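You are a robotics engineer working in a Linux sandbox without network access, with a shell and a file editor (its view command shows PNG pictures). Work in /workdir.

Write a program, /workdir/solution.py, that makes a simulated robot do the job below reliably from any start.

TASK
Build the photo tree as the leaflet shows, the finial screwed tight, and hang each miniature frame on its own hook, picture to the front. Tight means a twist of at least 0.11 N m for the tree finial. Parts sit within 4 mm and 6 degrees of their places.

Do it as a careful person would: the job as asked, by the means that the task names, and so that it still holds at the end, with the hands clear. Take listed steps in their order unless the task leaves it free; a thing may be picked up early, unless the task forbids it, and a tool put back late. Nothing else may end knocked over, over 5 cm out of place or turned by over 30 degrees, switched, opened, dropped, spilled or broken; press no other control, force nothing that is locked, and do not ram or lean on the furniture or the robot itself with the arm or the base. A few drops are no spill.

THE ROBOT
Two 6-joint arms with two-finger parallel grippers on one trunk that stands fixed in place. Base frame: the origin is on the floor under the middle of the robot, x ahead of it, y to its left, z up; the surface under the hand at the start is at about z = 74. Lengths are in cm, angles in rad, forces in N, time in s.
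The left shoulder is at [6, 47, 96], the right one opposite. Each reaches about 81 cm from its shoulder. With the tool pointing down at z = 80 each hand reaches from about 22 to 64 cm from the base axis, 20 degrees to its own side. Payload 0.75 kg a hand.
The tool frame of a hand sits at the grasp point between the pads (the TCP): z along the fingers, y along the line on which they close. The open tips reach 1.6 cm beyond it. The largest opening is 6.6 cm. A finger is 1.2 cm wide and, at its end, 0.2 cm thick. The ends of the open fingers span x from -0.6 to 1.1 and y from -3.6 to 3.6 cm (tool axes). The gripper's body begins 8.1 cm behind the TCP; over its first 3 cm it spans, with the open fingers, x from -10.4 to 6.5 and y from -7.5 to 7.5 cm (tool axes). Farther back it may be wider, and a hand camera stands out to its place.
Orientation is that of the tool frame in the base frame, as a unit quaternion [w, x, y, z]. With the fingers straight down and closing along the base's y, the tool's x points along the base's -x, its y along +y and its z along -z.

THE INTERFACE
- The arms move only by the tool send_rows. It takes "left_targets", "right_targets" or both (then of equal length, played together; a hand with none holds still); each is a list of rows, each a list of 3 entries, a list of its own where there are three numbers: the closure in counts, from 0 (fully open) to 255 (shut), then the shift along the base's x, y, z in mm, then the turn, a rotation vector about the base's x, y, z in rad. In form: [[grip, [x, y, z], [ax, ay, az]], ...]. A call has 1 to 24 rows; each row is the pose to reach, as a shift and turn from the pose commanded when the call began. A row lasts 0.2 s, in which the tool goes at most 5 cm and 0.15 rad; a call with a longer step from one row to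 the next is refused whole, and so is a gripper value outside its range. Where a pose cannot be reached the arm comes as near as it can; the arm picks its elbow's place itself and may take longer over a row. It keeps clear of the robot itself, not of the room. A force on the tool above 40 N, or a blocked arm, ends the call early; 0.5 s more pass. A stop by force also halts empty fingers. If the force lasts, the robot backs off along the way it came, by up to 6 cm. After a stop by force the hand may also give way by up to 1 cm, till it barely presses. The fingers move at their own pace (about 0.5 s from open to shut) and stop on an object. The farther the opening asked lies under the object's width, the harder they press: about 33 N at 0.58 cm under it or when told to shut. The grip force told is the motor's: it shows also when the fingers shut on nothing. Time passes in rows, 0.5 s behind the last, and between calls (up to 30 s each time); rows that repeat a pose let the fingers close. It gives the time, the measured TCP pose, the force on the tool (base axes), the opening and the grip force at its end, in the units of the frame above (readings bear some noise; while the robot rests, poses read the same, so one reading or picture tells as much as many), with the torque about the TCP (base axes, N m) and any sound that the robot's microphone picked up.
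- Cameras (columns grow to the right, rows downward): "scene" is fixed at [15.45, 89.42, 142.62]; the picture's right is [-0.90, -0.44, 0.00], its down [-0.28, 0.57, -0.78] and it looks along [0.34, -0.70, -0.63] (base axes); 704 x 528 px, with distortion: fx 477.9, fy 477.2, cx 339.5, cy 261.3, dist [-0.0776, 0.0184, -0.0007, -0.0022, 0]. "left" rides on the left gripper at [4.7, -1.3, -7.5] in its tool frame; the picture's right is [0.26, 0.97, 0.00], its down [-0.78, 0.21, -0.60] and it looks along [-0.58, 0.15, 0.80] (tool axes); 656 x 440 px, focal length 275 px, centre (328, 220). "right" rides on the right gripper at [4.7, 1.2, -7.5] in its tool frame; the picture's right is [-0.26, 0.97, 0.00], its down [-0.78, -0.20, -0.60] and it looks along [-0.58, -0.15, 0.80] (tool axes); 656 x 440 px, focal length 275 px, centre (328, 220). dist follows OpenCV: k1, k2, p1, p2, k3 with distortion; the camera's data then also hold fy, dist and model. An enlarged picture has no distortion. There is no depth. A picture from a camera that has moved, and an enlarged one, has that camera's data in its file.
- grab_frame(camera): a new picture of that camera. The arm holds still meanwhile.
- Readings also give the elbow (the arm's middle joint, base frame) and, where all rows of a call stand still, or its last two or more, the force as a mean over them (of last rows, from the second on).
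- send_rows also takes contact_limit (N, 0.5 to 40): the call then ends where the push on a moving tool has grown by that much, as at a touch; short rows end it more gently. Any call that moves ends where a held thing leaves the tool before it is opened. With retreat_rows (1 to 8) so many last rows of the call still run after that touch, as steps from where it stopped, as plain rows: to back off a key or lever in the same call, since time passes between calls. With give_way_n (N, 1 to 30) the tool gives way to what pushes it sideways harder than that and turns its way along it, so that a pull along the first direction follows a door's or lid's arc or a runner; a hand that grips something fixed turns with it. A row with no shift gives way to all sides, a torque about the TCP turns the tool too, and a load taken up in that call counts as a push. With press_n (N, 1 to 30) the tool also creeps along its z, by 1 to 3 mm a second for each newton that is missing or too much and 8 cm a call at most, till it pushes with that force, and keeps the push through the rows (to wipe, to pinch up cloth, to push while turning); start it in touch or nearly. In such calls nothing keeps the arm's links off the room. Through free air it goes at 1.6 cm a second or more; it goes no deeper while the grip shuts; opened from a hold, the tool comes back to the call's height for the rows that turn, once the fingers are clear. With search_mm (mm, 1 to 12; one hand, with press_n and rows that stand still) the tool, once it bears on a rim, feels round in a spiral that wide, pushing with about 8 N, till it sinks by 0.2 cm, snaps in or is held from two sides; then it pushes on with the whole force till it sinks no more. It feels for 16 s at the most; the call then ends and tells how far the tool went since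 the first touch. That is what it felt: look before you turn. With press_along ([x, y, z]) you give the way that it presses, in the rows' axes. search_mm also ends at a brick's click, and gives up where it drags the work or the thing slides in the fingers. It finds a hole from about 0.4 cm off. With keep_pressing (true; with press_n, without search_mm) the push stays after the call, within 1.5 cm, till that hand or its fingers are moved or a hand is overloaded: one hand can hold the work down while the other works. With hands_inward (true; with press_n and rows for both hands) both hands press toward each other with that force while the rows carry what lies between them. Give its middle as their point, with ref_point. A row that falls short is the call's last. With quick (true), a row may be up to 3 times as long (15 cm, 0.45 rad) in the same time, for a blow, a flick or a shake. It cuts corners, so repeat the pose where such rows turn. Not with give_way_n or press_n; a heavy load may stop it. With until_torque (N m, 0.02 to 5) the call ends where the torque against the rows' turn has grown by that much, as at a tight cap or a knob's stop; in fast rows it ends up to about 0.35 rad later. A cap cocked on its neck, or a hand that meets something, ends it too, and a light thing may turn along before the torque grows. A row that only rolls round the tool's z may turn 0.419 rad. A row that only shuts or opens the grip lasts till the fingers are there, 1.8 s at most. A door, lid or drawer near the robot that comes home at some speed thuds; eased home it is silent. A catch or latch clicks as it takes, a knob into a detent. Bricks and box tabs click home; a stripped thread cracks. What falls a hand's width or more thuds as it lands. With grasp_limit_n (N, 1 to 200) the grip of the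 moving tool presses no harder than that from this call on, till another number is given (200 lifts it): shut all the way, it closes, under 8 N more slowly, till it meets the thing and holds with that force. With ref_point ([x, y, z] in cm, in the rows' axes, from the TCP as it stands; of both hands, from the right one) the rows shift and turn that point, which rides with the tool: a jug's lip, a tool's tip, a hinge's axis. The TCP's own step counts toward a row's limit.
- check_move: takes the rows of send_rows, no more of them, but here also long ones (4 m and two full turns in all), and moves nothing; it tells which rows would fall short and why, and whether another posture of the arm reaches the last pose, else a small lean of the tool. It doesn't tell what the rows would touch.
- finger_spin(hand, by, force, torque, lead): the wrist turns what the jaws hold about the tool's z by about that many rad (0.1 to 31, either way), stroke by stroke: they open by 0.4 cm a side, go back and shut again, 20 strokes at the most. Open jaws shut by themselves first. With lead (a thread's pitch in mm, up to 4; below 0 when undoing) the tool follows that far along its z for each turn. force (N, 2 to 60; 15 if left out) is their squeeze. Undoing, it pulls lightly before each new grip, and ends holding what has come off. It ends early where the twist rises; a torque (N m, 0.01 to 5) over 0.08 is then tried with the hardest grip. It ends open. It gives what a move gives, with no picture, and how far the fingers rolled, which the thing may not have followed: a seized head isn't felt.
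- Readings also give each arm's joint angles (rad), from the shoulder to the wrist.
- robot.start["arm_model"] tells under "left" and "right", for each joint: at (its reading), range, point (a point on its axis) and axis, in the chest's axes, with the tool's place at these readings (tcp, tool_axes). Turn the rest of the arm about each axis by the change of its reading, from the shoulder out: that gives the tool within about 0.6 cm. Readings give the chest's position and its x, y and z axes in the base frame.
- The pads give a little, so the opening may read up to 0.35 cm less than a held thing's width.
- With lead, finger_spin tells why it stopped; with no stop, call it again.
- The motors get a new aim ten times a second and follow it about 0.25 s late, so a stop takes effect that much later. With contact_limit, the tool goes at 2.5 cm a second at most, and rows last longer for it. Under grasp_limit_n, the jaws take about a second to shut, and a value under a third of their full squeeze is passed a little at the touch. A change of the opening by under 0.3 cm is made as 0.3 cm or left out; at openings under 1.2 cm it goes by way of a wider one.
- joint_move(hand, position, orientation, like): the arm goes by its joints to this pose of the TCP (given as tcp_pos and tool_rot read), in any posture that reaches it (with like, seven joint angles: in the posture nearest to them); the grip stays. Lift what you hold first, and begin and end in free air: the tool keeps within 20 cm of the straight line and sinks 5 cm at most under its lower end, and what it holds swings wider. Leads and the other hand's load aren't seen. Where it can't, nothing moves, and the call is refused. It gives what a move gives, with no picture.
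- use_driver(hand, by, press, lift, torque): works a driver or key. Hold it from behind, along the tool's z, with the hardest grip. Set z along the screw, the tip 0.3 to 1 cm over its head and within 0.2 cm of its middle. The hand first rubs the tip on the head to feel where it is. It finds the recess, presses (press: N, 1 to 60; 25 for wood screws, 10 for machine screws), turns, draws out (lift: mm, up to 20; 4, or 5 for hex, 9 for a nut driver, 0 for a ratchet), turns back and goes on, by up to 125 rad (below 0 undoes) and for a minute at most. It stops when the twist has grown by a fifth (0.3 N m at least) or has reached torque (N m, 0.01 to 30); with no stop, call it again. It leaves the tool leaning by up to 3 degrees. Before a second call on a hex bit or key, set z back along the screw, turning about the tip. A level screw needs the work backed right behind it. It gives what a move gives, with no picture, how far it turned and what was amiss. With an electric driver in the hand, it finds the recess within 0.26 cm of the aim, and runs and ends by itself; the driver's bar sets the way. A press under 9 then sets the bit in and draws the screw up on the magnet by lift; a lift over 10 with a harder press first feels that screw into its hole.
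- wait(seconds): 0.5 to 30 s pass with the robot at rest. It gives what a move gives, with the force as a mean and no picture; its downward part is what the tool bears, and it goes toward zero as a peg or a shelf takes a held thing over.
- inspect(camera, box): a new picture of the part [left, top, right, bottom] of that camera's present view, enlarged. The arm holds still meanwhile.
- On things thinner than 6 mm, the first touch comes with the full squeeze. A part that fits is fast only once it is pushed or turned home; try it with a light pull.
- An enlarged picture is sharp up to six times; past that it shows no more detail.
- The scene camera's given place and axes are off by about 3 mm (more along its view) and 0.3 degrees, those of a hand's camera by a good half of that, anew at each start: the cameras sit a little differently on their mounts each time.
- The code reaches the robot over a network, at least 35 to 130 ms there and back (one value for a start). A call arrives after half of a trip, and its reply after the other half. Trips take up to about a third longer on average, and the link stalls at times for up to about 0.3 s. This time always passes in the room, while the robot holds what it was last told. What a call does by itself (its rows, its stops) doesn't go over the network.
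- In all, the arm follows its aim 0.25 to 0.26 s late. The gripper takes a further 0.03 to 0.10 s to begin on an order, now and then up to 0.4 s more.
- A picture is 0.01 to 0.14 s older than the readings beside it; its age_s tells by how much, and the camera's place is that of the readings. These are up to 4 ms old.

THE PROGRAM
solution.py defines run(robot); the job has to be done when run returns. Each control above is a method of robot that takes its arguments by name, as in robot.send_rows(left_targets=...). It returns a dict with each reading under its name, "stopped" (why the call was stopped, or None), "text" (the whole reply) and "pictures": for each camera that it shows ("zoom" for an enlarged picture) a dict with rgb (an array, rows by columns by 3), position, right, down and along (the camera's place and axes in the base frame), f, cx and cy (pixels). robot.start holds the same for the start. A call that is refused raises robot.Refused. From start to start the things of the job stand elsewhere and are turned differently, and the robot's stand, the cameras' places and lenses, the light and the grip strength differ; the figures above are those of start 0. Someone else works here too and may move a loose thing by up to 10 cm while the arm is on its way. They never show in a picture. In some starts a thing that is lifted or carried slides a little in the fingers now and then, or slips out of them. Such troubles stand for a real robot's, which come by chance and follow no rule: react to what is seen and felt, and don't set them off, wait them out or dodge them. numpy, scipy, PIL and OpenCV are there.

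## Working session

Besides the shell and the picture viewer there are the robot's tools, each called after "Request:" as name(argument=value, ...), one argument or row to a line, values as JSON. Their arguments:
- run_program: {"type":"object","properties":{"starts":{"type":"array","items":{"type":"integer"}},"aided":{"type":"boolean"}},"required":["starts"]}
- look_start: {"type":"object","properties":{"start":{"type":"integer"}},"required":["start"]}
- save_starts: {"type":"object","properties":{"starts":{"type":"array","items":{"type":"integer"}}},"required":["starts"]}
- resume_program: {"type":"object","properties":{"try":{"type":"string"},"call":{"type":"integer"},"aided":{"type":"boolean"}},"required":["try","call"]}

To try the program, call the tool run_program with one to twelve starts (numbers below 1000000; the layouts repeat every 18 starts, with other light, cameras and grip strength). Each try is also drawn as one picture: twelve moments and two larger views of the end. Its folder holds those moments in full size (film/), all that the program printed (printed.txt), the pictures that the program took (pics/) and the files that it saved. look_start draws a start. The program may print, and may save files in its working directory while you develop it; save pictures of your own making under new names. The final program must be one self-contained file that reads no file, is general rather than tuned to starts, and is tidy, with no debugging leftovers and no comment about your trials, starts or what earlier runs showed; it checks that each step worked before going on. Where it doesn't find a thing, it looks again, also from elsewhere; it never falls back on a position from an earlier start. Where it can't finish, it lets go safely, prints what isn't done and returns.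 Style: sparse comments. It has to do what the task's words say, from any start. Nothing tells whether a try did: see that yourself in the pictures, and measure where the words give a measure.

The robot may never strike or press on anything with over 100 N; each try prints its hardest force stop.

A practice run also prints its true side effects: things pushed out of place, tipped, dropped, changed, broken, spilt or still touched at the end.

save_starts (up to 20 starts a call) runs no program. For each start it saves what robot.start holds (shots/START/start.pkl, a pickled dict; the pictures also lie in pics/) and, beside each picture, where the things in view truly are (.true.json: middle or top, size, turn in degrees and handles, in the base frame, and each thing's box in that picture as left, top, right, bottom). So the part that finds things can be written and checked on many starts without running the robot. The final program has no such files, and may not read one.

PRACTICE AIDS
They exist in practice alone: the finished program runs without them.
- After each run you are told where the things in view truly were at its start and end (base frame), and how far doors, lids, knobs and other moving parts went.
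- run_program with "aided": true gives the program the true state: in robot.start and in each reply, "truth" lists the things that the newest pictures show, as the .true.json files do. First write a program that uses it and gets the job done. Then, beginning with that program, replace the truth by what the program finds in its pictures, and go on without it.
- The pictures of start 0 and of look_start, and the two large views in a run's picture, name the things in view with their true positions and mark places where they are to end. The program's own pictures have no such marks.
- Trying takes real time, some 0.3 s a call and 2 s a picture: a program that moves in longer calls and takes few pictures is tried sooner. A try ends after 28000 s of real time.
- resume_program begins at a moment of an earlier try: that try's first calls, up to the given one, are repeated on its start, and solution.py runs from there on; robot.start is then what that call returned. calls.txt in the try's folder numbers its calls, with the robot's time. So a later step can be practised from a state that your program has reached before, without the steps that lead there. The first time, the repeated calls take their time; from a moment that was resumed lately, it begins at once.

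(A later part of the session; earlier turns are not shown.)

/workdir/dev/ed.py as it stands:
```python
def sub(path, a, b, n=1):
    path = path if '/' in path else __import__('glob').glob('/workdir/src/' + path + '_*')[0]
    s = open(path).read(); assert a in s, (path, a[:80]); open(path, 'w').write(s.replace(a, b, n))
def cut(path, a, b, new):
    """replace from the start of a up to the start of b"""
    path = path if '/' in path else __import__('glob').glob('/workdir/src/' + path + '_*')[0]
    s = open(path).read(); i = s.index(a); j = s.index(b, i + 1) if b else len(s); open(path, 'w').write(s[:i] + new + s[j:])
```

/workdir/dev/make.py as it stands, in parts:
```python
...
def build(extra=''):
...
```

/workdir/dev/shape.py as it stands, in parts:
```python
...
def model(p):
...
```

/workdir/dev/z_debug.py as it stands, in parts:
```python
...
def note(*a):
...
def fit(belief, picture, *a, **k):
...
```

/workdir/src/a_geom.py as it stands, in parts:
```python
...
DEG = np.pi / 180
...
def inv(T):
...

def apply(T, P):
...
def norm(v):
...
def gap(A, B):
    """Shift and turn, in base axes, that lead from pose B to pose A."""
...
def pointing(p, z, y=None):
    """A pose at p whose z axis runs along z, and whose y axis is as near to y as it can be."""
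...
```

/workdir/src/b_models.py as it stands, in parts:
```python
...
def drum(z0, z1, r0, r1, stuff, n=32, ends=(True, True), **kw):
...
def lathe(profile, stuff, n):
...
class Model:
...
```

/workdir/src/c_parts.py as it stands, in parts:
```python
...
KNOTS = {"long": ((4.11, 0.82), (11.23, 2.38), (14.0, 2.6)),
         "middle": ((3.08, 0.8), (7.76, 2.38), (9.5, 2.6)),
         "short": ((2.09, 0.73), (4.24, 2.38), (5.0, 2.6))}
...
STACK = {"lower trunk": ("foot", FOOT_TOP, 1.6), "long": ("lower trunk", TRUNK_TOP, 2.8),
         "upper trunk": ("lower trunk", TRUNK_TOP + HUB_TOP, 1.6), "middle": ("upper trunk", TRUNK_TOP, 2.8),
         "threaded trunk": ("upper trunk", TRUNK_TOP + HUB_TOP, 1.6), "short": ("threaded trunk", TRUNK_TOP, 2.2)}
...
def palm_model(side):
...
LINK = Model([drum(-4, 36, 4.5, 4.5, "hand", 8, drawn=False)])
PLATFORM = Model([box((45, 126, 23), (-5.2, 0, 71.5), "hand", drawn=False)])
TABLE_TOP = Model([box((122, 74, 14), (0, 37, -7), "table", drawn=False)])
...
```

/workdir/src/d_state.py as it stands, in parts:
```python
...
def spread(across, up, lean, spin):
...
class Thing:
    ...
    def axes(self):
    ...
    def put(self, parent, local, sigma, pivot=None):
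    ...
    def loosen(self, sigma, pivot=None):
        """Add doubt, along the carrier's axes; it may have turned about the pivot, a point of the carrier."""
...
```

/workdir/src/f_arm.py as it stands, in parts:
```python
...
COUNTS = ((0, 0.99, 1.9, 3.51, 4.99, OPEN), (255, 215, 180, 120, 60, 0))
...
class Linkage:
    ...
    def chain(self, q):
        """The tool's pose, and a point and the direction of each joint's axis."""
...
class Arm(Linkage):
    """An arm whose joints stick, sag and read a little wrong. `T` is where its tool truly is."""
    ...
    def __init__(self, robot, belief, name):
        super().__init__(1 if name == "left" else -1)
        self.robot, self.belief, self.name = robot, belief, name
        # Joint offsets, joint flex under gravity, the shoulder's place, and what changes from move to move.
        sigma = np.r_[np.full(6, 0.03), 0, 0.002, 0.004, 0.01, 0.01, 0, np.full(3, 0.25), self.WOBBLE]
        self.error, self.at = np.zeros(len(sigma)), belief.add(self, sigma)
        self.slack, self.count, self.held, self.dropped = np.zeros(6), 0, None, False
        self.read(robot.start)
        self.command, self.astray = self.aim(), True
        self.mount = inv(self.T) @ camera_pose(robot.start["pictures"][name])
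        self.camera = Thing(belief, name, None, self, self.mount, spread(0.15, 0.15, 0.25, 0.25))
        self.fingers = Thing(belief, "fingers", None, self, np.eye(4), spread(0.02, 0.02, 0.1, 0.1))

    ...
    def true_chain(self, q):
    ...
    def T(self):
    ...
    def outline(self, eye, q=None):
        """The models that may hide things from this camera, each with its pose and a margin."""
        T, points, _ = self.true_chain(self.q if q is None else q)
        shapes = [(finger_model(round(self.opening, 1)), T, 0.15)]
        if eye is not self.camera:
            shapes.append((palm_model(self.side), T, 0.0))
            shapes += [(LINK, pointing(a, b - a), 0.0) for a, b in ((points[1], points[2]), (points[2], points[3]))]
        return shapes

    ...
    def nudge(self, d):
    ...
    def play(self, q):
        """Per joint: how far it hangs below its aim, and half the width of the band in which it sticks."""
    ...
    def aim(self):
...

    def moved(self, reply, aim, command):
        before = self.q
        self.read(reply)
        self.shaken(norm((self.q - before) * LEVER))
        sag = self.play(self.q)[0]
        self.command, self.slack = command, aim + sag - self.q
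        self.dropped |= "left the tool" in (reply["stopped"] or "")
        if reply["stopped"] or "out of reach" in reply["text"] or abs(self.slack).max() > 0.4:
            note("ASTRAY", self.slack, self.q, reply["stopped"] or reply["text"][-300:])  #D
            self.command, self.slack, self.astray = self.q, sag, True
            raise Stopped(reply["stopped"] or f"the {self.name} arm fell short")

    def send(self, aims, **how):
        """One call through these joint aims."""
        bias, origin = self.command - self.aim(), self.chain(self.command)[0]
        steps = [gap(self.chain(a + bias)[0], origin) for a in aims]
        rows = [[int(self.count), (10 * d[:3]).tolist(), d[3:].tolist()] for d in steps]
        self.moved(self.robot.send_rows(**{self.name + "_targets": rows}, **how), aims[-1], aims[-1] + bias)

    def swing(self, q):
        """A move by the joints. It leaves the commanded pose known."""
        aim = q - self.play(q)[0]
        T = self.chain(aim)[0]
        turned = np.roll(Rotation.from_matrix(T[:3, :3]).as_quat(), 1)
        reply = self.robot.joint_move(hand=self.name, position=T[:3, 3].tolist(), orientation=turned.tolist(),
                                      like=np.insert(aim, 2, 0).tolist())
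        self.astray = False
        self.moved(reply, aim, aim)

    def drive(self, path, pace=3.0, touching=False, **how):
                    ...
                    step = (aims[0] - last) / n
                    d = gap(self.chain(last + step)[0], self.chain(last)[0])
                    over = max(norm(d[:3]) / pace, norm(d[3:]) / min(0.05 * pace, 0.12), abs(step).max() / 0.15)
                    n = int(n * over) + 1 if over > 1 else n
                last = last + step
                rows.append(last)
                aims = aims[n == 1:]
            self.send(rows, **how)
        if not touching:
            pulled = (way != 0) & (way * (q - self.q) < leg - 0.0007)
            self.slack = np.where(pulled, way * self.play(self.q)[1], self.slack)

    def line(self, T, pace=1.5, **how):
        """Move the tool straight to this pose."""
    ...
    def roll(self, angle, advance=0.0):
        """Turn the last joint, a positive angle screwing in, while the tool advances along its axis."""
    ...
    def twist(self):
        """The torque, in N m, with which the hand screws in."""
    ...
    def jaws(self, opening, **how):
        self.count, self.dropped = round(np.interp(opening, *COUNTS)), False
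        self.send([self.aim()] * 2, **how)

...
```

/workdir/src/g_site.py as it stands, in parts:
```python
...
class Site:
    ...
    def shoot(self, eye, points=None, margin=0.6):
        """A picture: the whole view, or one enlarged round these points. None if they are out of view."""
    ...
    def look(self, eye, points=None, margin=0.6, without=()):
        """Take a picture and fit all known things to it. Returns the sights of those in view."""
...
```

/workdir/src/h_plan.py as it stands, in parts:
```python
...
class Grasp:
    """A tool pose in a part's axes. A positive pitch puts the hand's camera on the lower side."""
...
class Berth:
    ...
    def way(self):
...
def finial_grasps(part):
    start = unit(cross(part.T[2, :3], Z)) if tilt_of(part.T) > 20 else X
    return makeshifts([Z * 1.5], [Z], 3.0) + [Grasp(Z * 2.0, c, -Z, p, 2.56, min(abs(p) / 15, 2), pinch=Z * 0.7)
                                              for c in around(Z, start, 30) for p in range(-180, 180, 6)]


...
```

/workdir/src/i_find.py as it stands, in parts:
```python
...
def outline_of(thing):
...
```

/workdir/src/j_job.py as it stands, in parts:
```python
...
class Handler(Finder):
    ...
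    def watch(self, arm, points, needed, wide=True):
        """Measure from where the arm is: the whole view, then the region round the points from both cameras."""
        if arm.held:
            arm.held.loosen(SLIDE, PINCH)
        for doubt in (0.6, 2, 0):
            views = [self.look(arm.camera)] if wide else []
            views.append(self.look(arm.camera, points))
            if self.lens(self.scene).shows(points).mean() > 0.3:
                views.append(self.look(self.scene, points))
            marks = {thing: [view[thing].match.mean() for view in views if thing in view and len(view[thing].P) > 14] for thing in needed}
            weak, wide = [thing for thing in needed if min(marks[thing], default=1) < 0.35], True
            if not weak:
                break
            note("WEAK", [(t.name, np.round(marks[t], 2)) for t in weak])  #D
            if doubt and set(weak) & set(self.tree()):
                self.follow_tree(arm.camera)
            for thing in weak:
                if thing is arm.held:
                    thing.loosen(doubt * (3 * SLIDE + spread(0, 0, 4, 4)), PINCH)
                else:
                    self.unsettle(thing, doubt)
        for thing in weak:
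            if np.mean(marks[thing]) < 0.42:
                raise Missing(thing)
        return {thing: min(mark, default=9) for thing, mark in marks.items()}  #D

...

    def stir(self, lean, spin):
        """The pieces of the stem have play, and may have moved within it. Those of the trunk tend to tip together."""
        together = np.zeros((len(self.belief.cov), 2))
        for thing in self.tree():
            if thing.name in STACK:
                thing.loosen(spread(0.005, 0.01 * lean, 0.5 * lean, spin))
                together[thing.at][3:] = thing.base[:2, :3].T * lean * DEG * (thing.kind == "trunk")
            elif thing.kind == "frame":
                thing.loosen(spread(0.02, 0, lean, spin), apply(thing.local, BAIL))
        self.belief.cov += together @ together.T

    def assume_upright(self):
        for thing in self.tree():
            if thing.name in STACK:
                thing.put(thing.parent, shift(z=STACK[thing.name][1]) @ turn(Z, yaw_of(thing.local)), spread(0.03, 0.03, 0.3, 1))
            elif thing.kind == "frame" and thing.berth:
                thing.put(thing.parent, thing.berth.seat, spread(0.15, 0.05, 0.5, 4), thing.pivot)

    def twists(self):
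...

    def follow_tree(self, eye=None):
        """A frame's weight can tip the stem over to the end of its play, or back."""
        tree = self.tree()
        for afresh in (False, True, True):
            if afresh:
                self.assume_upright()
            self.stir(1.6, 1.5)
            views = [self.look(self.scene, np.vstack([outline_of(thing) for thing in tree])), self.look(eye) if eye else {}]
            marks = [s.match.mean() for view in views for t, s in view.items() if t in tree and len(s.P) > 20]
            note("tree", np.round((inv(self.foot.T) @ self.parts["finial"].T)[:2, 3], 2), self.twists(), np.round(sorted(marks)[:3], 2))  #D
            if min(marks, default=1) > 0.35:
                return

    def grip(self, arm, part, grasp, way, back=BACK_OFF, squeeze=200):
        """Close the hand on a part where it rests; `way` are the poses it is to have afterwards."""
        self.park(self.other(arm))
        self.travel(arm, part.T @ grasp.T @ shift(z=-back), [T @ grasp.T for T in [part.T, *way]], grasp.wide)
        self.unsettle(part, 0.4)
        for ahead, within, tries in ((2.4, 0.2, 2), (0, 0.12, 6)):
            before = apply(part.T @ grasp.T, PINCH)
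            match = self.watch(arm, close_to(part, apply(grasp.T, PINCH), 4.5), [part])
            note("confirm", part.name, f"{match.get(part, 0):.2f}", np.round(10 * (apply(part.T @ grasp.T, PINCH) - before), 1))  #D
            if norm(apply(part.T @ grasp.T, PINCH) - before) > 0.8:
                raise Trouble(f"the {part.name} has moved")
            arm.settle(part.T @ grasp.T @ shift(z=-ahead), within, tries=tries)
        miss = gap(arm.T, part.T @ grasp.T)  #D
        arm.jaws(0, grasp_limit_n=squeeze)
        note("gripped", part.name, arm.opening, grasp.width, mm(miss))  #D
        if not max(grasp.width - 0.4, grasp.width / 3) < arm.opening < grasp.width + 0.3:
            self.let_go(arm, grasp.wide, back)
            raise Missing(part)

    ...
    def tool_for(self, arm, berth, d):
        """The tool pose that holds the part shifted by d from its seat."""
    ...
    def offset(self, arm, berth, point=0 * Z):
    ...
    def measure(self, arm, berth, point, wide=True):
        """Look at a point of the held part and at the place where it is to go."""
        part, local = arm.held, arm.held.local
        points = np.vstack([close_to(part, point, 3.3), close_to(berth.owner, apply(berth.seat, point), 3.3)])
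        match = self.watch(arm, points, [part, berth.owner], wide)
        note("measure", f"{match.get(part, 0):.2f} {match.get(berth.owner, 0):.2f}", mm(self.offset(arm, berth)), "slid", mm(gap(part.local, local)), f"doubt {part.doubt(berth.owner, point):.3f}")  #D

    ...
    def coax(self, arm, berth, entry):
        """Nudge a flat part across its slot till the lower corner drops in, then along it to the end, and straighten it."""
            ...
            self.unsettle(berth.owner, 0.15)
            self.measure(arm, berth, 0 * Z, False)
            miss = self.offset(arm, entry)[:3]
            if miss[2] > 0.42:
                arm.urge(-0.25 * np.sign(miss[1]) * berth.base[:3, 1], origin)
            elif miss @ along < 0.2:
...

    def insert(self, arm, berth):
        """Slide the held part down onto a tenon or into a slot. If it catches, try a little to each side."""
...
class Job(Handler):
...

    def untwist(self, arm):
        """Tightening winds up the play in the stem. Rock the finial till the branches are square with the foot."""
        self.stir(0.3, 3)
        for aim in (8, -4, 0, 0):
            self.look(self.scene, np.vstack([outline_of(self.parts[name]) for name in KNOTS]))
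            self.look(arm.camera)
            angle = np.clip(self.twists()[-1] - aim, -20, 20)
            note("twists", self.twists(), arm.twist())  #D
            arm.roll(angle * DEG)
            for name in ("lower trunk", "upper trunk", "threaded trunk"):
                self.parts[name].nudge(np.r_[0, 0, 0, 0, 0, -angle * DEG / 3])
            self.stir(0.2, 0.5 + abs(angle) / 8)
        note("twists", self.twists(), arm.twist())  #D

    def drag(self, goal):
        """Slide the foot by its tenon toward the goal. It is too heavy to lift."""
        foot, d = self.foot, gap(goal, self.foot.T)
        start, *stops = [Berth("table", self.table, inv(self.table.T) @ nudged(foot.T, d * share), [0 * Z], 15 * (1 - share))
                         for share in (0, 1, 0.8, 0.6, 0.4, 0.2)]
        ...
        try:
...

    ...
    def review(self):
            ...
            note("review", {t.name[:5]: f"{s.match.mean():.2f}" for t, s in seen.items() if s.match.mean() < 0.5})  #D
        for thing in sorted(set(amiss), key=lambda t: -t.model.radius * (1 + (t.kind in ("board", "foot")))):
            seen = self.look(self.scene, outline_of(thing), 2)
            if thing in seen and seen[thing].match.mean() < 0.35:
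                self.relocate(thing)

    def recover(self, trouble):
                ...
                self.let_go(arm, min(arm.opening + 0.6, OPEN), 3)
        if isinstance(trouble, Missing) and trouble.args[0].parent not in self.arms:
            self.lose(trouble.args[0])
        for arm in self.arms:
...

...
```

```bash
cd /workdir; sed -n 345,362p src/j_job.py; cat src/e_vision.py; cat dev/show.py dev/why.py dev/replay.py dev/x_drop.py dev/common.py
```

```text
                arm.line(path[4], 0.5, touching=True)
                arm.line(path[5])
                raise Missing(part)

    def stops_for(self, part):
        """Where the part may wait for another grip."""
        board, turns, stops = self.frame_board, (np.eye(4), turn(Z, 180)), []
        if part.kind == "frame":
            stops = [hook(self.parts[name], side) for name, side in HOOKS.values()]
            stops += [peg(board, shift(*at, BOARD_TOP) @ R, 1.0, 0.5) for at in HOLDERS for R in turns]
            others = np.array([apply(t.T, t.model.centre) for t in self.things if t.kind == "frame" and t is not part])
            stops = [stop for stop in stops if norm(others - apply(stop.T, part.model.centre)).min() > 4]
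        if part.kind == "plate":
            stops = [peg(board, shift(*PLATE_SPOT, BOARD_TOP) @ R, 0.8) for R in turns]
        return stops + (self.free_spots(part) if part.tumbled or not stops else [])

    def goals_for(self, name):
        parts = self.parts
# ---------------------------------------------------------------- fitting models to pictures

OPPONENT = np.array([[1 / 3, 1 / 3, 1 / 3], [0.8, -0.8, 0], [0.4, 0.4, -0.8]], np.float32)


def pick(image, pixels, layer=...):
    u = np.clip(pixels + 0.5, 0, np.array(image.shape[:-3:-1]) - 1).astype(int)
    return image[layer, u[..., 1], u[..., 0]]


def remembered(method):
    """Keeps a method's results for as long as its object lives."""
    def wrapper(self, *args):
        kept = self.__dict__.setdefault("kept", {})
        if (method, args) not in kept:
            kept[method, args] = method(self, *args)
        return kept[method, args]
    return wrapper


class Lens:
    """How a camera sees, with the models of what stands in its way."""

    def __init__(self, shot, eye, blockers=()):
        self.eye, self.T, self.f, self.blockers = eye, eye.T, shot["f"], list(blockers)
        self.middle = np.array([shot["cx"], shot["cy"]]) - 0.5
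        self.size, self.barrel = np.array(shot["rgb"].shape[1::-1]), shot.get("dist", [0])[0]

    def project(self, P):
        Q = (P - self.T[:3, 3]) @ self.T[:3, :3]
        z = np.maximum(Q[..., 2], 1e-3)
        u = Q[..., :2] / z[..., None]
        if self.barrel:
            u = u * (1 + self.barrel * np.minimum(norm(u), 1) ** 2)[..., None]
        return u * self.f + self.middle, z

    def rays(self, pixels):
        pixels = np.asarray(pixels, float)
        return np.concatenate([(pixels - self.middle) / self.f, np.ones_like(pixels[..., :1])], -1) @ self.T[:3, :3].T

    def shows(self, P, things=()):
        u, z = self.project(P)
        seen = (z > 2) & (u > 4).all(1) & (u < self.size - 5).all(1)
        for model, T, grow in self.blockers + [(t.model, t.T, 0.0) for t in things]:
            if seen.any():
                seen[seen] = ~model.hides(apply(inv(T), self.T[:3, 3]), apply(inv(T), P[seen]), grow)
        return seen


class Picture(Lens):
    def __init__(self, shot, eye, blockers):
        super().__init__(shot, eye, blockers)
        self.rgb = shot["rgb"]
        smooth = cv2.GaussianBlur(self.rgb.astype(np.float32), (0, 0), 0.8) @ OPPONENT.T
        grain = np.median(norm(smooth[::3, 2::3] - smooth[::3, :-2:3])) / 2
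        self.image = smooth / max(grain, 0.3)

    @remembered
    def edge_maps(self, shrink):
        """Edge strength by direction, eight of them, on a shrunk and softened picture."""
        image = cv2.resize(self.image, None, fx=1 / shrink, fy=1 / shrink, interpolation=cv2.INTER_AREA)
        gx, gy = (cv2.Sobel(image, cv2.CV_32F, *d) / 8 for d in ((1, 0), (0, 1)))
        maps = []
        for angle in np.arange(8) * np.pi / 8:
            c, s = np.cos(angle), np.sin(angle)
            g = np.maximum(norm(gx * c + gy * s) - 2 * norm(gy * c - gx * s), 0).astype(np.float32)
            g = cv2.dilate(g * g / (g * g + 16), np.ones((3, 3)))
            maps.append(np.pad(cv2.GaussianBlur(g, (0, 0), 1.2), 1))
        return np.array(maps)

    def edge_score(self, pixels, normals, shrink):
        way = np.round(np.arctan2(normals[..., 1], normals[..., 0]) * 8 / np.pi).astype(int) % 8
        return pick(self.edge_maps(shrink), (pixels + 0.5) / shrink + 0.5, way)


class Sight:
    """Points along the edges of one thing that a picture should show."""

    def __init__(self, picture, thing, things, step=5):
        self.picture, self.thing, T = picture, thing, thing.T
        P, along, _ = thing.model.edges_from(apply(inv(T), picture.T[:3, 3]), step / picture.f)
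        seen = picture.shows(apply(T, P), things)
        self.P = P[seen]
        self.u, depth = picture.project(apply(T, self.P))
        self.blur = max(0.022 * picture.f / np.median(depth), 1.0) if seen.any() else 1.0
        self.tangent = unit(picture.project(apply(T, self.P + 0.01 * along[seen]))[0] - self.u)
        self.normal = self.tangent[:, ::-1] * (1, -1)
        self.match = np.zeros(len(self.P))

    def slopes(self, directions):
        """How far the points move along these picture directions, per twist of the thing about its origin."""
        picture, T = self.picture, self.thing.T
        W = apply(T, self.P)
        u, z = picture.project(W)
        g = np.c_[directions * picture.f, -((u - picture.middle) * directions).sum(1)] / z[:, None]
        g = g @ picture.T[:3, :3].T
        return np.c_[g, cross(W - T[:3, 3], g)]

    def chain(self):
        return adjoint(pose(-self.thing.T[:3, 3])) @ (self.thing.jacobian() - self.picture.eye.jacobian())

    def probe(self, reach):
        """Candidate edges on the normal through each point."""
        reach = int(max(reach, 2.5 * self.blur)) + 1
        steps = np.arange(-reach - 2, reach + 3)
        profile = 0
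        for slide in (-2, 0, 2):
            at = ((self.u + slide * self.tangent)[:, None] + steps[:, None] * self.normal[:, None]).astype(np.float32)
            profile += cv2.remap(self.picture.image, at, None, cv2.INTER_LINEAR, borderMode=cv2.BORDER_REPLICATE) / 3
        g = norm(profile[:, 2:] - profile[:, :-2]) / 2
        before, here, after = g[:, :-2], g[:, 1:-1], g[:, 2:]
        self.strength = np.where((here >= before) & (here > after) & (here > 1.2), here ** 2 / (here ** 2 + 9), 0)
        self.offset = steps[2:-2] + np.clip((before - after) / np.minimum(2 * (before + after) - 4 * here, -1e-6), -.5, .5)

    def evidence(self, width):
        """Information on the thing's twist, capped by what the model's own errors allow."""
        u, width = self.picture.project(apply(self.thing.T, self.P))[0], max(width, self.blur)
        miss = self.offset - ((u - self.u) * self.normal).sum(1)[:, None]
        weight = self.strength * np.exp(-0.5 * (miss / width) ** 2)
        best = np.arange(len(u)), weight.argmax(1)
        self.match, J = weight[best], self.slopes(self.normal)
        weighted = J.T * self.match / (2 * width ** 2)
        A, g = weighted @ J, weighted @ miss[best]
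        centre = apply(self.thing.T, self.P.mean(0))
        ray = centre - self.picture.T[:3, 3]
        move = adjoint(pose(centre - self.thing.T[:3, 3]))
        floor = move @ block_diag(np.eye(3) * 0.01 ** 2 + np.outer(ray, ray) * 0.005 ** 2, np.eye(3) * 0.003 ** 2) @ move.T
        cap = np.linalg.inv(np.eye(6) + A @ floor)
        return cap @ A, cap @ g


def sights_of(picture, targets, things, step=5):
    picture.T = picture.eye.T
    return [s for s in (Sight(picture, t, things, step) for t in targets) if len(s.P) >= 6]


def lock_on(picture, sights, root):
    """Coarse alignment: the draw from the present doubt that lays the most model edges on picture edges."""
    motion = np.concatenate([np.stack([s.slopes(np.tile(d, (len(s.P), 1))) for d in np.eye(2)], 1) @ (s.chain() @ root)
                             for s in sights])
    some = RANDOM.permutation(len(motion))[:400]
    motion, u, normal = motion[some], *(np.vstack([getattr(s, a) for s in sights])[some] for a in ("u", "normal"))
    _, size, modes = np.linalg.svd(motion.reshape(2 * len(some), -1) / np.sqrt(len(some)), full_matrices=False)
    n = min(int((size > 1.5).sum()), 8)
    if not n:
        return np.zeros(len(root)), 3 * size[0] + 2
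    flat = (motion @ modes[:n].T).reshape(-1, n).T
    shrink = int(np.clip(size[0] / 7, 1, 5))
    draws = RANDOM.normal(size=(4000, n)) * 1.2
    draws[0] = 0
    for jitter in (5, 3.5, 2.5, 1.5, 1, 0):
        score = picture.edge_score(u + (draws @ flat).reshape(len(draws), -1, 2), normal, shrink).mean(1)
        best = draws[np.argsort(0.003 * (draws ** 2).sum(1) - score)[:30]]
        noise = RANDOM.normal(size=(800, n)) * np.minimum(jitter * shrink / size[:n], 0.8)
        draws = np.vstack([best, best[RANDOM.integers(30, size=800)] + noise])
    return best[0] @ modes[:n], 4.0 * shrink + 2


def fit(belief, picture, targets, things, least=0.3):
    """Update the belief from one picture. Returns how well each target's edges were found, from 0 to 1."""
    sights = sights_of(picture, targets, things)
    if not sights:
        return {}
    root = belief.root()
    y, reach = lock_on(picture, sights, root)
    belief.nudge(root @ y)
    for reach in (reach, max(reach / 2, 4), 4, 3):
        sights = sights_of(picture, targets, things)
        for s in sights:
            s.probe(reach)
        chains = [s.chain() @ root for s in sights]
        for width in reach * np.array([0.5, 0.35, 0.25]):
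            H, pull = np.eye(len(y)), -y
            for s, chain in zip(sights, chains):
                A, g = s.evidence(width)
                if s.match.mean() > least or reach > 3:
                    H += chain.T @ A @ chain
                    pull = pull + chain.T @ g
            d = np.linalg.solve(H, pull)
            belief.nudge(root @ d)
            picture.T, y = picture.eye.T, y + d
    belief.cov = root @ np.linalg.solve(H, root.T)
    return {s.thing: s for s in sights}


# show.py RUN calls... : pictures of these calls with the fitted edges (env C columns, S scale, R=1 raw)
import sys; sys.path.insert(0,'/workdir/dev')
from common import *
import cv2
def numbers(args):
    out=[]
    for a in args: out+=list(range(int(a.split('-')[0]),int(a.split('-')[-1])+1))
    return out
def pictures(run):
    d=rundir(run); base,fits,_=pickle.load(open(d+'/fits.pkl','rb')); _,log=loadlog(run)
    files=sorted(glob.glob(d+'/pics/*.png'),key=lambda f:int(os.path.basename(f).split('_')[0]))
    calls=[base+i+1 for i,e in enumerate(log) if e[2].get('pictures')]
    return dict(zip(calls,files[len(files)-len(calls):])),fits
if __name__=='__main__':
    files,fits=pictures(sys.argv[1]); ims=[]
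    for c in numbers(sys.argv[2:]):
        if c not in files: continue
        rgb=np.array(Image.open(files[c]).convert('RGB'))
        im=np.ascontiguousarray((255*(rgb/max(np.percentile(rgb,99.5),60)).clip(0,1)**0.7).astype(np.uint8)); text=str(c)
        if c in fits and not os.environ.get('R'):
            for name,u,m in fits[c][2]:
                text+=f' {name[:3]}{float(m.mean()):.2f}'
                for v,k in zip(np.round(u).astype(int),m): cv2.circle(im,(int(v[0]),int(v[1])),1,(0,255,0) if k>0.4 else (255,0,255),-1)
        cv2.putText(im,text,(3,14),0,0.45,(255,255,0),1); ims.append(im)
    sheet(ims,cols=int(os.environ.get('C',2)),sc=float(os.environ.get('S',1)))
# why.py RUN:CALL name : why the planner finds no way
import sys; sys.path.insert(0,'/workdir/dev')
from make import *
import types,time
exec(build())
def why(spec,name):
    job=_load(snapshot(spec),types.SimpleNamespace()); part=job.parts[name]
    print('==',spec,name,np.round(apply(part.T,part.model.centre),1),'axes',np.round(part.T[:3,:3].T,2).tolist(),'parent',getattr(part.parent,'name',None),'foot',np.round(job.foot.T[:2,3],1))
    holder=next((a for a in job.arms if a.held is part),None)
    P=Planner(job,part,holder); goals=job.goals_for(name)
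    if not holder:
        start=job.berth_of(part); c=P.rough(start); ok=[i for i in np.flatnonzero(np.isfinite(c))]
        good=[i for i in ok if np.isfinite(P.squeeze(start,*P.options[i]))]
        print('options',len(c),'rough',len(ok),'fit',len(good))
    t=time.time(); f=job.plan(part,goals,[]); print(f and (f[0].name,f[2].kind,np.round(f[2].T[:3,3],1),round(f[3],1)),round(time.time()-t,1))
    return job
if __name__=='__main__':
    for a,b in zip(sys.argv[1::2],sys.argv[2::2]): why(a,b)
# replay.py RUN SNAP END : feed the logged readings and pictures to the filter, from a snapshot on
import sys,types; sys.path.insert(0,'/workdir/dev')
from make import *
from show import pictures
exec(build())
def shot_of(log,files,base,c):
    (name,s),=log[c-base-1][2]['pictures'].items() if len(log[c-base-1][2]['pictures'])==1 else [(None,None)]
    s=dict(s); s['rgb']=np.array(Image.open(files[c]).convert('RGB')); return s
def overlay(pic,S,text):
    im=np.ascontiguousarray((255*(pic.rgb/max(np.percentile(pic.rgb,99.5),60)).clip(0,1)**0.7).astype(np.uint8))
    for t,s in S.items():
        for v,k in zip(np.round(pic.project(apply(t.T,s.P))[0]).astype(int),s.match): cv2.circle(im,(int(v[0]),int(v[1])),1,(0,255,0) if k>0.4 else (255,0,255),-1)
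    cv2.putText(im,text,(3,14),0,0.45,(255,255,0),1); return im
def replay(run,a,b,hook=lambda job,c:0):
    job=_load(snapshot(f'{run}:{a}'),types.SimpleNamespace()); files,fits=pictures(run); _,log=loadlog(run)
    base=pickle.load(open(rundir(run)+'/fits.pkl','rb'))[0]; ims={}; moved=True
    for c in range(a+1,b+1):
        name,k,r=log[c-base-1]; hook(job,c)
        if name in('send_rows','joint_move'):
            arm=job.left if 'left_targets' in k or k.get('hand')=='left' else job.right
            q=arm.q; arm.read(r); arm.shaken(norm((arm.q-q)*LEVER)); moved=True
        elif c in files:
            eye={'scene':job.scene,'left':job.left.camera,'right':job.right.camera}[k['camera']]
            for arm in job.arms:
                if arm.held and moved: arm.held.loosen(SLIDE,PINCH)
            moved=False; s=shot_of(log,files,base,c); lens=job.lens(eye)
            if eye.parent: eye.parent.refine(camera_pose(s)@inv(eye.parent.mount),4)
            pic=Picture(s,eye,lens.blockers); S=fit(job.belief,pic,job.things,job.things)
            held=[arm.held for arm in job.arms if arm.held]
            print(c,eye.name,{t.name[:4]:round(float(x.match.mean()),2) for t,x in S.items()},[np.round(np.r_[t.local[:3,3],rotvec(t.local)/DEG],2) for t in held])
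            ims[c]=overlay(pic,S,str(c))
    return job,ims
if __name__=='__main__':
    job,ims=replay(sys.argv[1],int(sys.argv[2]),int(sys.argv[3])); sheet(list(ims.values())[-9:],cols=3,sc=0.75)

# lets parts fall on purpose, to exercise the recovery
_send0 = Arm.send
_R = np.random.default_rng()
_DROPS = {}
_CHANCE = {"trunk": 0.15, "branch": 0.15, "plate": 0.4, "finial": 0.3, "frame": 0.3}
_go0 = Site.go
def _go(self, arm, *a, **k):
    arm.moving = True
    try: return _go0(self, arm, *a, **k)
    finally: arm.moving = False
Site.go = _go
def _send(self, aims, **how):
    p = self.held
    if p and getattr(self, "moving", 0) and len(aims) > 6 and p.name not in _DROPS:
        _DROPS[p.name] = _R.random() < _CHANCE[p.kind]
        if _DROPS[p.name]:
            k = _R.integers(2, len(aims) - 2)
            _send0(self, aims[:k])
            self.count = round(np.interp(min(self.opening + 2, OPEN), *COUNTS))
            _send0(self, aims[k:k + 2]); self.dropped = True
            note("TESTDROP", p.name, np.round(p.T[:3, 3], 1)); print("TESTDROP", p.name, np.round(p.T[:3, 3]))
            raise Stopped("test drop")
    _send0(self, aims, **how)
Arm.send = _send
import sys,pickle,glob,json,os
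import numpy as np
from PIL import Image, ImageDraw
np.set_printoptions(precision=3, suppress=True, linewidth=200)
def source(upto='z'):
    return ''.join(open(f).read() for f in sorted(glob.glob('/workdir/src/*.py')) if os.path.basename(f)[0]<=upto)
def rundir(run): return sorted(glob.glob(f'/workdir/runs/{run}*'))[0]
def loadlog(run): return pickle.load(open(rundir(run)+'/log.pkl','rb'))
def bright(a): return (255*(np.clip(a,0,255)/255.)**0.7).astype(np.uint8)
def sheet(ims,cols=3,sc=1.0,out='/tmp/m.png',labels=None):
    ims=[Image.fromarray(i) for i in ims]
    W=int(max(i.width for i in ims)*sc);H=int(max(i.height for i in ims)*sc)
    m=Image.new('RGB',(W*min(cols,len(ims)),H*((len(ims)+cols-1)//cols)))
    for k,i in enumerate(ims):
        if sc!=1: i=i.resize((int(i.width*sc),int(i.height*sc)),Image.LANCZOS)
        if labels: ImageDraw.Draw(i).text((3,3),str(labels[k]),fill=(255,255,0))
        m.paste(i,((k%cols)*W,(k//cols)*H))
    m.save(out)
```

```bash
cd /workdir; ls runs | tail -32; ls runs/035_start7; cat runs/035_start7/printed.txt | head -20; for r in 7 10 13 17 6 1 2; do echo == $r; grep -E "FINAL|left (red|blue|green|yellow|white|purple)" runs/035_start$r/notes.txt | tail -12; done
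```

```text
031_start5
032_start0
032_start14
032_start3
032_start4
032_start5
032_start9
033_start1
033_start12
033_start13
033_start14
033_start15
033_start16
033_start2
033_start3
033_start6
033_start7
033_start8
033_start9
034_start9
035_start1
035_start10
035_start13
035_start17
035_start2
035_start3
035_start6
035_start7
036_start6
037_start6
038_start6
039_start6
calls.txt
film
film.png
fits.pkl
log.pkl
notes.txt
pics
printed.txt
solution.py
TROUBLE 116 ['lower trunk'] Stopped('stopped in row 6 (left hand): the held thing left the tool; the commanded pose is now the m
calls 891 wall 1495 cpu 160
== 7
[602] left red 0.71 [ 0.2  0.3  0.3 -0.4 -0.1 -0.4]
[650] left red 0.62 [ 1.   0.2  0.3 -0.  -0.9  0.2]
[689] left blue 0.73 [-0.1  0.1  0.1 -0.3  0.1 -0.2]
[729] left green 0.77 [-0.9 -0.1  0.3 -0.2  0.8  0.2]
[772] left green 0.62 [ 0.5 -0.4  0.3 -0.6 -0.5 -0.2]
[808] left yellow 0.69 [ 0.6 -0.3  0.3 -0.4 -0.5 -0.1]
[846] left white 0.73 [ 0.3 -0.5  0.4 -1.  -0.1 -0.3]
[882] left purple 0.63 [-0.1 -0.8  0.  -0.6  0.1  0.7]
[891] FINAL [-0.1 -0. ] [-1.1  -0.91 -1.7 ] [-1, -1, -1, 0, -3, -1] 15
== 10
[623] left red 0.77 [-1.  -0.1  0.1 -0.3  0.7 -0.4]
[668] left red 0.77 [ 0.1  0.4  0.1 -0.4 -0.1 -0.4]
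[702] left blue 0.79 [ 1.3  0.2 -0.8  0.  -1.1  0. ]
[734] left green 0.77 [-1.2 -0.6 -0.1  0.   0.9 -0.5]
[772] left green 0.74 [ 0.9 -0.6  0.5 -1.4 -0.8  1.9]
[801] left yellow 0.74 [-0.1  0.8  0.1 -0.   0.1 -1.3]
[844] left white 0.66 [-0.3  1.2  0.1  0.2  0.2 -0.2]
[888] left purple 0.68 [-0.8 -0.5  0.4 -1.2  0.6  0. ]
[897] FINAL [-0.07 -0.01] [ 0.93 -2.26  0.75] [1, 0, 0, -3, 0, 1] 15
== 13
[764] left red 0.75 [ 0.1 -0.9  0.7 -0.9 -0.5  0.2]
[811] left red 0.60 [-0.2 -0.4  0.1 -0.5  0.1  0.1]
[847] left blue 0.70 [-1.1  1.4 -0.   0.3  0.8 -0.4]
[886] left green 0.63 [ 0.  -1.7  0.  -0.9 -0.1  0.5]
[926] left yellow 0.36 [-2.3  2.   0.3  1.7  2.9 -2. ]
[963] left white 0.63 [-0.4 -0.4  0.   0.1  0.3 -0.2]
[1000] left purple 0.67 [-0.1 -0.7  0.5 -0.5  0.1 -1.6]
[1009] FINAL [-0.02 -0.04] [-4.49 -2.27 -0.92] [-5, -5, -6, -4, -1, -3] 15
[1048] FINAL [0.   0.03] [-1.07 -0.68 -0.16] [-1, -2, -4, -7, 0, -1] 15
== 17
[631] left red 0.66 [-0.5 -0.1  0.3 -0.5  0.3 -0.4]
[676] left red 0.80 [-0.3  0.7  0.2 -0.2  0.2  0.5]
[718] left blue 0.55 [-1.4 -0.9 -1.1 -0.3  1.   0.4]
[756] left green 0.69 [-0.7 -1.4  0.2 -0.2  0.7 -0.2]
[799] left green 0.72 [-0.5  0.6 -0.4  0.6  0.2  0.7]
[835] left yellow 0.69 [ 1.3 -0.   0.2 -0.2 -0.9 -3.8]
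[872] left white 0.67 [-0.   0.8 -0.1  0.3  0.   0.6]
[910] left purple 0.73 [-0.2 -1.1  0.1 -0.3  0.2 -0.8]
[919] FINAL [0.14 0.04] [-1.04 -2.85 -2.13] [0, -1, -2, -6, -2, -3] 15
== 6
[1064] left red 0.64 [ 0.5  0.5  0.   0.  -0.4 -0.5]
[1102] left red 0.76 [ 0.4 -0.1  0.  -0.5 -0.6 -0.3]
[1134] left blue 0.76 [ 0.6  1.2 -0.5  0.2 -0.6 -0.2]
[1173] left green 0.73 [ 0.1 -0.6 -0.3  0.2 -0.3  1.9]
[1209] left yellow 0.74 [ 0.3  0.4 -0.1  0.   0.  -7.3]
[1251] left white 0.65 [-0.1 -0.3  0.3 -0.   0.  -0.2]
[1292] left purple 0.67 [-0.2 -3.  -0.  -0.2  0.2 -1.7]
[1301] FINAL [ 0.01 -0.  ] [ 1.87  0.73 -0.74] [2, 1, 2, -7, -2, -2] 15
== 1
[656] left red 0.62 [-0.5  1.5  0.3  0.2  0.4 -0.7]
[700] left red 0.74 [-0.7 -0.1 -0.1 -0.4  0.3 -0.3]
[732] left blue 0.39 [-5.3  1.1  1.4  0.4  1.5  0.2]
[768] left green 0.68 [ 0.9 -1.2  0.1 -0.4 -0.7 -0.1]
[810] left green 0.73 [-0.9 -0.9 -1.2 -0.3  0.   0.7]
[847] left yellow 0.74 [-0.1 -0.5  0.  -0.   0.  -0.7]
[892] left white 0.49 [-0.3 -7.8 -0.7  0.   0.2 -1. ]
[943] left purple 0.75 [  2.7 -10.2  -0.1  -2.   -2.5  -2.2]
[952] FINAL [-2.29 -2.26] [-1.78 -1.25 -2.81] [-5, -2, -3, 0, -4, -5] 15
== 2
[944] left white 0.40 [ 6.  -7.9 -0.7 -0.7 -0.5 -2.9]
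[995] left white 0.72 [-1.2 -3.6 -0.9 -0.4 -0.2 -6.3]
[1029] left purple 0.62 [ 0.6 -7.  -1.3  0.1 -0.1 -2.7]
[1038] FINAL [-2.29 -2.32] [ 2.69 -2.05 -2.46] [5, 2, 1, -3, -6, -5] 15
[1079] FINAL [-0.05 -0.05] [ 5.6   1.15 -0.25] [9, 5, 10, 0, 0, 0] 15
[1121] FINAL [-0.07 -0.04] [5.78 1.27 0.19] [9, 5, 0, 0, 0, -7] 15
[1163] FINAL [ 0.03 -0.  ] [5.98 0.56 0.36] [9, 6, 2, 0, 4, -1] 15
[1202] FINAL [ 0.03 -0.06] [ 5.83  0.54 -1.18] [9, 6, 8, -1, 0, -1] 15
[1241] FINAL [ 0.01 -0.08] [ 6.15  2.48 -0.21] [9, 6, 3, 1, 2, 0] 15
[1284] FINAL [-0.03 -0.07] [6.61 2.12 0.03] [9, 6, 2, 1, -2, 0] 15
[1325] FINAL [-0.   -0.06] [ 6.6   1.29 -0.38] [9, 6, 1, 1, 1, 0] 15
[1360] FINAL [ 0.   -0.09] [ 6.52  2.66 -0.15] [9, 6, 9, 2, 0, 0] 15
```

```bash
cd /workdir; git log --oneline 2>/dev/null | head -3; cp -r src /tmp/src_before_040; cat > /tmp/p.py <<'EOF'
import sys; sys.path.insert(0,'/workdir/dev')
from ed import *
# 1 bias
sub('f','''        self.command, self.astray = self.aim(), True
''','''        self.command, self.bias, self.astray = self.aim(), np.zeros(6), True
''')
sub('f','''    def moved(self, reply, aim, command):
''','''    def moved(self, reply, aim):
''')
sub('f','''        self.command, self.slack = command, aim + sag - self.q
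''','''        self.command, self.slack = aim + self.bias, aim + sag - self.q
''')
sub('f','''self.command, self.slack, self.astray = self.q, sag, True''','''self.command, self.slack, self.bias, self.astray = self.q, sag, np.zeros(6), True''')
sub('f','''        bias, origin = self.command - self.aim(), self.chain(self.command)[0]
        steps = [gap(self.chain(a + bias)[0], origin) for a in aims]
''','''        origin = self.chain(self.command)[0]
        steps = [gap(self.chain(a + self.bias)[0], origin) for a in aims]
''')
sub('f',''', **how), aims[-1], aims[-1] + bias)''',''', **how), aims[-1])''')
sub('f','''        self.astray = False
        self.moved(reply, aim, aim)
''','''        self.bias, self.astray = np.zeros(6), False
        self.moved(reply, aim)
''')
sub('f','''        if not touching:
            pulled = (way != 0) & (way * (q - self.q) < leg - 0.0007)
            self.slack = np.where(pulled, way * self.play(self.q)[1], self.slack)
''','''        if norm((self.chain(self.q)[1][3] - self.shoulder)[:2]) < 10:
            # With the wrist over the shoulder, the robot shares a pose among the joints in its own way.
            self.slack = way * self.play(self.q)[1]
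        elif not touching:
            pulled = (way != 0) & (way * (q - self.q) < leg - 0.0007)
            self.slack = np.where(pulled, way * self.play(self.q)[1], self.slack)
            self.bias = self.command - self.aim()
''')
# 2 elbow
sub('c','''PLATFORM =''','''ELBOW = Model([lathe(((4.5, -7), (7.3, -3), (7.3, 3), (4.5, 7)), "hand", 10, drawn=False)])
PLATFORM =''')
sub('f','''        T, points, _ = self.true_chain(self.q if q is None else q)
''','''        T, points, axes = self.true_chain(self.q if q is None else q)
''')
sub('f','''            shapes.append((palm_model(self.side), T, 0.0))
''','''            shapes += [(palm_model(self.side), T, 0.0), (ELBOW, pointing(points[2], axes[2]), 0.0)]
''')
EOF
python3 /tmp/p.py; grep -n "def lathe" -A12 src/b_models.py; grep -n "def drum" -A8 src/b_models.py; grep -n "def hides" -A16 src/b_models.py; grep -n "def pointing" -A8 src/a_geom.py
```

```text
64:def lathe(profile, stuff, n):
65-    t = np.arange(n) * 2 * np.pi / n
66-    return Solid(np.vstack([np.c_[r * np.cos(t), r * np.sin(t), np.full(n, z)] for r, z in profile]), stuff, creases=False)
67-
68-
69-def outline(corners, normal):
70-    """Edges drawn on a face, such as the rim of a hole."""
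71-    corners = np.array(corners, float)
72-    return [np.r_[a, b, normal, normal, 1] for a, b in zip(corners, np.roll(corners, -1, 0))]
73-
74-
75-def rectangle(w, d, centre, normal=Z):
76-    u, v = (X, Y) if abs(normal[2]) else (X, Z)
60:def drum(z0, z1, r0, r1, stuff, n=32, ends=(True, True), **kw):
61-    return rod(Z * z0, Z * z1, r0, r1, stuff, n, ends, **kw)
62-
63-
64-def lathe(profile, stuff, n):
65-    t = np.arange(n) * 2 * np.pi / n
66-    return Solid(np.vstack([np.c_[r * np.cos(t), r * np.sin(t), np.full(n, z)] for r, z in profile]), stuff, creases=False)
67-
68-
123:    def hides(self, eye, P, grow=0.0, skin=0.03):
124-        """Which points lie behind or in the model, as seen from the eye (all in the model's axes)."""
125-        ray = unit(P - eye)
126-        near = norm(cross(self.centre - eye, ray)) < self.radius + 2 * grow
127-        hidden = np.zeros(len(P), bool)
128-        if near.any():
129-            N = self.planes[:, :3]
130-            start = N @ eye + self.planes[:, 3] - grow + 0.012
131-            rate = ray[near] @ N.T
132-            t = -start / np.where(abs(rate) < 1e-9, 1e-9, rate)
133-            enter = np.maximum.reduceat(np.where(rate <= -1e-9, t, 0), self.first, 1)
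134-            leave = np.minimum.reduceat(np.where(rate > -1e-9, t, 1e9), self.first, 1)
135-            reach = norm(P[near] - eye)[:, None] - skin
136-            hidden[near] = (enter < np.minimum(leave, reach)).any(1)
137-        return hidden
138-
139-    def depth(self, P):
122:def pointing(p, z, y=None):
123-    """A pose at p whose z axis runs along z, and whose y axis is as near to y as it can be."""
124-    z = unit(np.asarray(z, float))
125-    x = unit(cross(np.eye(3)[abs(z).argmin()] if y is None else y, z))
126-    return pose(p, np.c_[x, cross(z, x), z])
127-
128-
129-def grid(*axes):
130-    return np.array(list(itertools.product(*axes)), float)
```

```bash
cd /workdir; cat > /tmp/p.py <<'EOF'
import sys; sys.path.insert(0,'/workdir/dev')
from ed import *
sub('c','''ELBOW = Model([lathe(((4.5, -7), (7.3, -3), (7.3, 3), (4.5, 7)), "hand", 10, drawn=False)])''','''ELBOW = Model([drum(-6, 6, 7.3, 7.3, "hand", 10, drawn=False)])''')
sub('f','''        self.count, self.dropped = round(np.interp(opening, *COUNTS)), False
''','''        self.count, self.dropped, self.command = round(np.interp(opening, *COUNTS)), False, self.aim() + self.bias
''')
# watch
sub('j','''            if np.mean(marks[thing]) < 0.42:
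''','''            if (max(marks[thing]) < 0.5) if thing in self.tree() else (np.mean(marks[thing]) < 0.42):
''')
sub('j','''    def stir(self, lean, spin):''','''    def covered(self, thing):
        """Whether it is a piece of the stem with the next one on top of it."""
        return any(thing is self.parts[a] and self.parts[b] in self.tree() for a, b in zip(STACK, [*STACK, "finial"][1:]))

    def stir(self, lean, spin):''')
sub('j','''                thing.put(thing.parent, thing.berth.seat, spread(0.15, 0.05, 0.5, 4), thing.pivot)
''','''                thing.put(thing.parent, thing.berth.seat, HANGING, thing.pivot)
''')
sub('j','''SLIDE = ''','''HANGING = np.array([0.1, 0.4, 0.05, 0.5 * DEG, 0.5 * DEG, 4 * DEG])
SLIDE = ''')
cut('j','''    def follow_tree(self, eye=None):''','''    def grip(self''','''    def follow_tree(self, eye=None):
        """A frame's weight can tip the stem over to the end of its play, or back. The jolt can shift the frames."""
        tree = self.tree()
        frames = [thing for thing in tree if thing.kind == "frame"]
        for afresh in (False, True, True):
            if afresh:
                self.assume_upright()
            self.stir(1.6, 1.5)
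            for frame in frames:
                frame.loosen(HANGING)
            pictures = [self.shoot(self.scene, np.vstack([outline_of(thing) for thing in tree])), eye and self.shoot(eye)]
            views = [fit(self.belief, picture, targets, self.things)
                     for targets in ([t for t in self.things if t not in frames], frames) for picture in pictures if picture]
            marks = [s.match.mean() for view in views for t, s in view.items() if t in tree and len(s.P) > 20]
            note("tree", np.round((inv(self.foot.T) @ self.parts["finial"].T)[:2, 3], 2), self.twists(), np.round(sorted(marks)[:3], 2))  #D
            if min(marks, default=1) > 0.35:
                return

''')
sub('j','''        match = self.watch(arm, points, [part, berth.owner], wide)
''','''        branches = [thing for thing in self.tree() if thing.parent is berth.owner and thing.kind == "branch"]
        match = self.watch(arm, points, [part, berth.owner, *branches], wide)
''')
sub('j','''            self.measure(arm, berth, 0 * Z, False)
            if self.offset(arm, berth)[2] < max(0.2, berth.depth - 0.9):
                return
''','''            self.stir(0.6, 0.5)
            self.measure(arm, berth, 0 * Z, berth.owner in self.tree())
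            miss = self.offset(arm, berth)[:3]
            if -0.35 < miss[2] < max(0.2, berth.depth - 0.9) and norm(miss[:2]) < 0.5:
                return
            arm.line(self.tool_for(arm, berth, miss * (1, 1, 0) + Z * (entry.depth + 0.7)), 0.8)
            if berth.owner in self.tree():
                self.follow_tree(arm.camera)
''')
cut('j','''    def untwist(self, arm):''','''    def drag(self''','''    def untwist(self, arm):
        """Tightening winds up the play in the stem. Turn the branches square with the foot, the lowest first."""
        self.stir(0.3, 3)
        for _ in range(16):
            self.look(self.scene, np.vstack([outline_of(self.parts[name]) for name in KNOTS]))
            self.look(arm.camera)
            twists = self.twists()
            note("twists", twists, arm.twist())  #D
            off = twists[abs(twists) > (2, 2, 1.5)]
            angle = np.clip(off[:1].sum(), twists[-1] - 13, twists[-1] + 13)
            if abs(angle) < 1:
                return
            arm.roll(angle * DEG)
            for name in ("upper trunk", "threaded trunk"):
                self.parts[name].nudge(np.r_[0, 0, 0, 0, 0, -angle * DEG / 2])
            self.stir(0.2, 0.5 + abs(angle) / 4)

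''')
sub('j','''        if isinstance(trouble, Missing) and trouble.args[0].parent not in self.arms:
''','''        if isinstance(trouble, Missing) and trouble.args[0].parent not in self.arms and not self.covered(trouble.args[0]):
''')
sub('j','''        for thing in sorted(set(amiss), key=lambda t: -t.model.radius * (1 + (t.kind in ("board", "foot")))):
            seen = self.look(self.scene, outline_of(thing), 2)
            if thing in seen and seen[thing].match.mean() < 0.35:
''','''        for thing in sorted(set(amiss), key=lambda t: (t.kind not in ("board", "foot"), -t.T[2, 3])):
            seen = self.look(self.scene, outline_of(thing), 2)
            if thing in seen and seen[thing].match.mean() < 0.35 and not self.covered(thing):
''')
sub('h','''[Grasp(Z * 2.0, c, -Z, p, 2.56, min(abs(p) / 15, 2), pinch=Z * 0.7)''','''[Grasp(Z * 2.0, c, -Z, p, 2.56, min(abs(p) / 15, 2) + 4 * (-45 < p < -15), pinch=Z * 0.7)''')
EOF
python3 /tmp/p.py; cat >> dev/z_debug.py <<'EOF'
Arm.bias = np.zeros(6)
_load0 = _load
def _load(data, robot):
    job = _load0(data, robot)
    for a in job.arms:
        if "bias" not in a.__dict__ and abs(a.q - a.rest).max() > 0.2: a.bias = a.command - a.aim()
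    return job
EOF
cat > /tmp/t.py <<'EOF'
import sys; sys.path.insert(0,'/workdir/dev')
from make import *
exec(build())
for p in (-42,-30,-18,0,18,30,42):
    g=Grasp(Z*2.0,X,-Z,p,2.56,0,pinch=Z*0.7); print(p,np.round(apply(g.T,np.array([4.7,0,-7.5])),1))
EOF
python3 /tmp/t.py; grep -n "plan finial" runs/035*/notes.txt
```

```text
-42 [ 0.  -2.  11.2]
-30 [ 0.  -0.  11.5]
-18 [ 0.   1.9 11.3]
0 [ 0.   4.7 10.2]
18 [0.  7.  8.3]
30 [0.  8.2 6.8]
42 [0.  9.  4.9]
runs/035_start1/notes.txt:235:[417] plan finial left goal [ 0.5   0.87  0.    0.    0.   -1.  ] 0.3
runs/035_start1/notes.txt:241:[435] plan finial left goal [ 0.49  0.87  0.   -0.    0.   -1.  ] 0.2
runs/035_start10/notes.txt:223:[381] plan finial left goal [ 0.87  0.5   0.    0.2  -0.35 -0.91] 2.1
runs/035_start10/notes.txt:229:[398] plan finial left goal [ 0.86  0.5   0.    0.21 -0.35 -0.91] 1.0
runs/035_start13/notes.txt:279:[505] plan finial left goal [-0.5  -0.87  0.   -0.09  0.05 -0.99] 4.1
runs/035_start13/notes.txt:285:[521] plan finial left goal [-0.5  -0.87  0.   -0.09  0.05 -0.99] 2.3
runs/035_start17/notes.txt:242:[397] plan finial left goal [ 0.  1.  0.  0.  0. -1.] 2.6
runs/035_start17/notes.txt:248:[413] plan finial left goal [-0.    1.    0.01 -0.    0.01 -1.  ] 0.5
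runs/035_start2/notes.txt:221:[412] plan finial left goal [-0.87 -0.5   0.    0.1  -0.18 -0.98] 1.4
runs/035_start2/notes.txt:227:[430] plan finial left goal [-0.87 -0.49 -0.    0.1  -0.17 -0.98] 0.7
runs/035_start6/notes.txt:369:[651] plan finial left goal [ 1.    0.    0.    0.    0.5  -0.87] 2.3
runs/035_start6/notes.txt:377:[661] plan finial left goal [ 1.    0.    0.    0.    0.59 -0.81] 3.3
runs/035_start6/notes.txt:383:[677] plan finial left goal [ 1.   -0.   -0.    0.    0.58 -0.81] 1.5
runs/035_start6/notes.txt:422:[745] plan finial right ('table', array([ 43. , -51.2,  74. ])) [ 1.    0.08  0.    0.07 -0.81 -0.59] 11.0
runs/035_start6/notes.txt:428:[765] plan finial right ('table', array([ 43. , -51.2,  74. ])) [ 1.    0.07 -0.04  0.04 -0.82 -0.57] 10.9
runs/035_start6/notes.txt:433:[777] plan finial right goal [-0.87 -0.5   0.   -0.33  0.58 -0.74] 2.3
runs/035_start6/notes.txt:448:[812] plan finial right goal [-0.89 -0.46 -0.   -0.31  0.59 -0.74] 1.1
runs/035_start7/notes.txt:219:[354] plan finial left goal [-0.5  -0.87  0.    0.09 -0.05 -0.99] 0.8
runs/035_start7/notes.txt:225:[372] plan finial left goal [-0.5  -0.87 -0.    0.09 -0.05 -1.  ] 0.4
```

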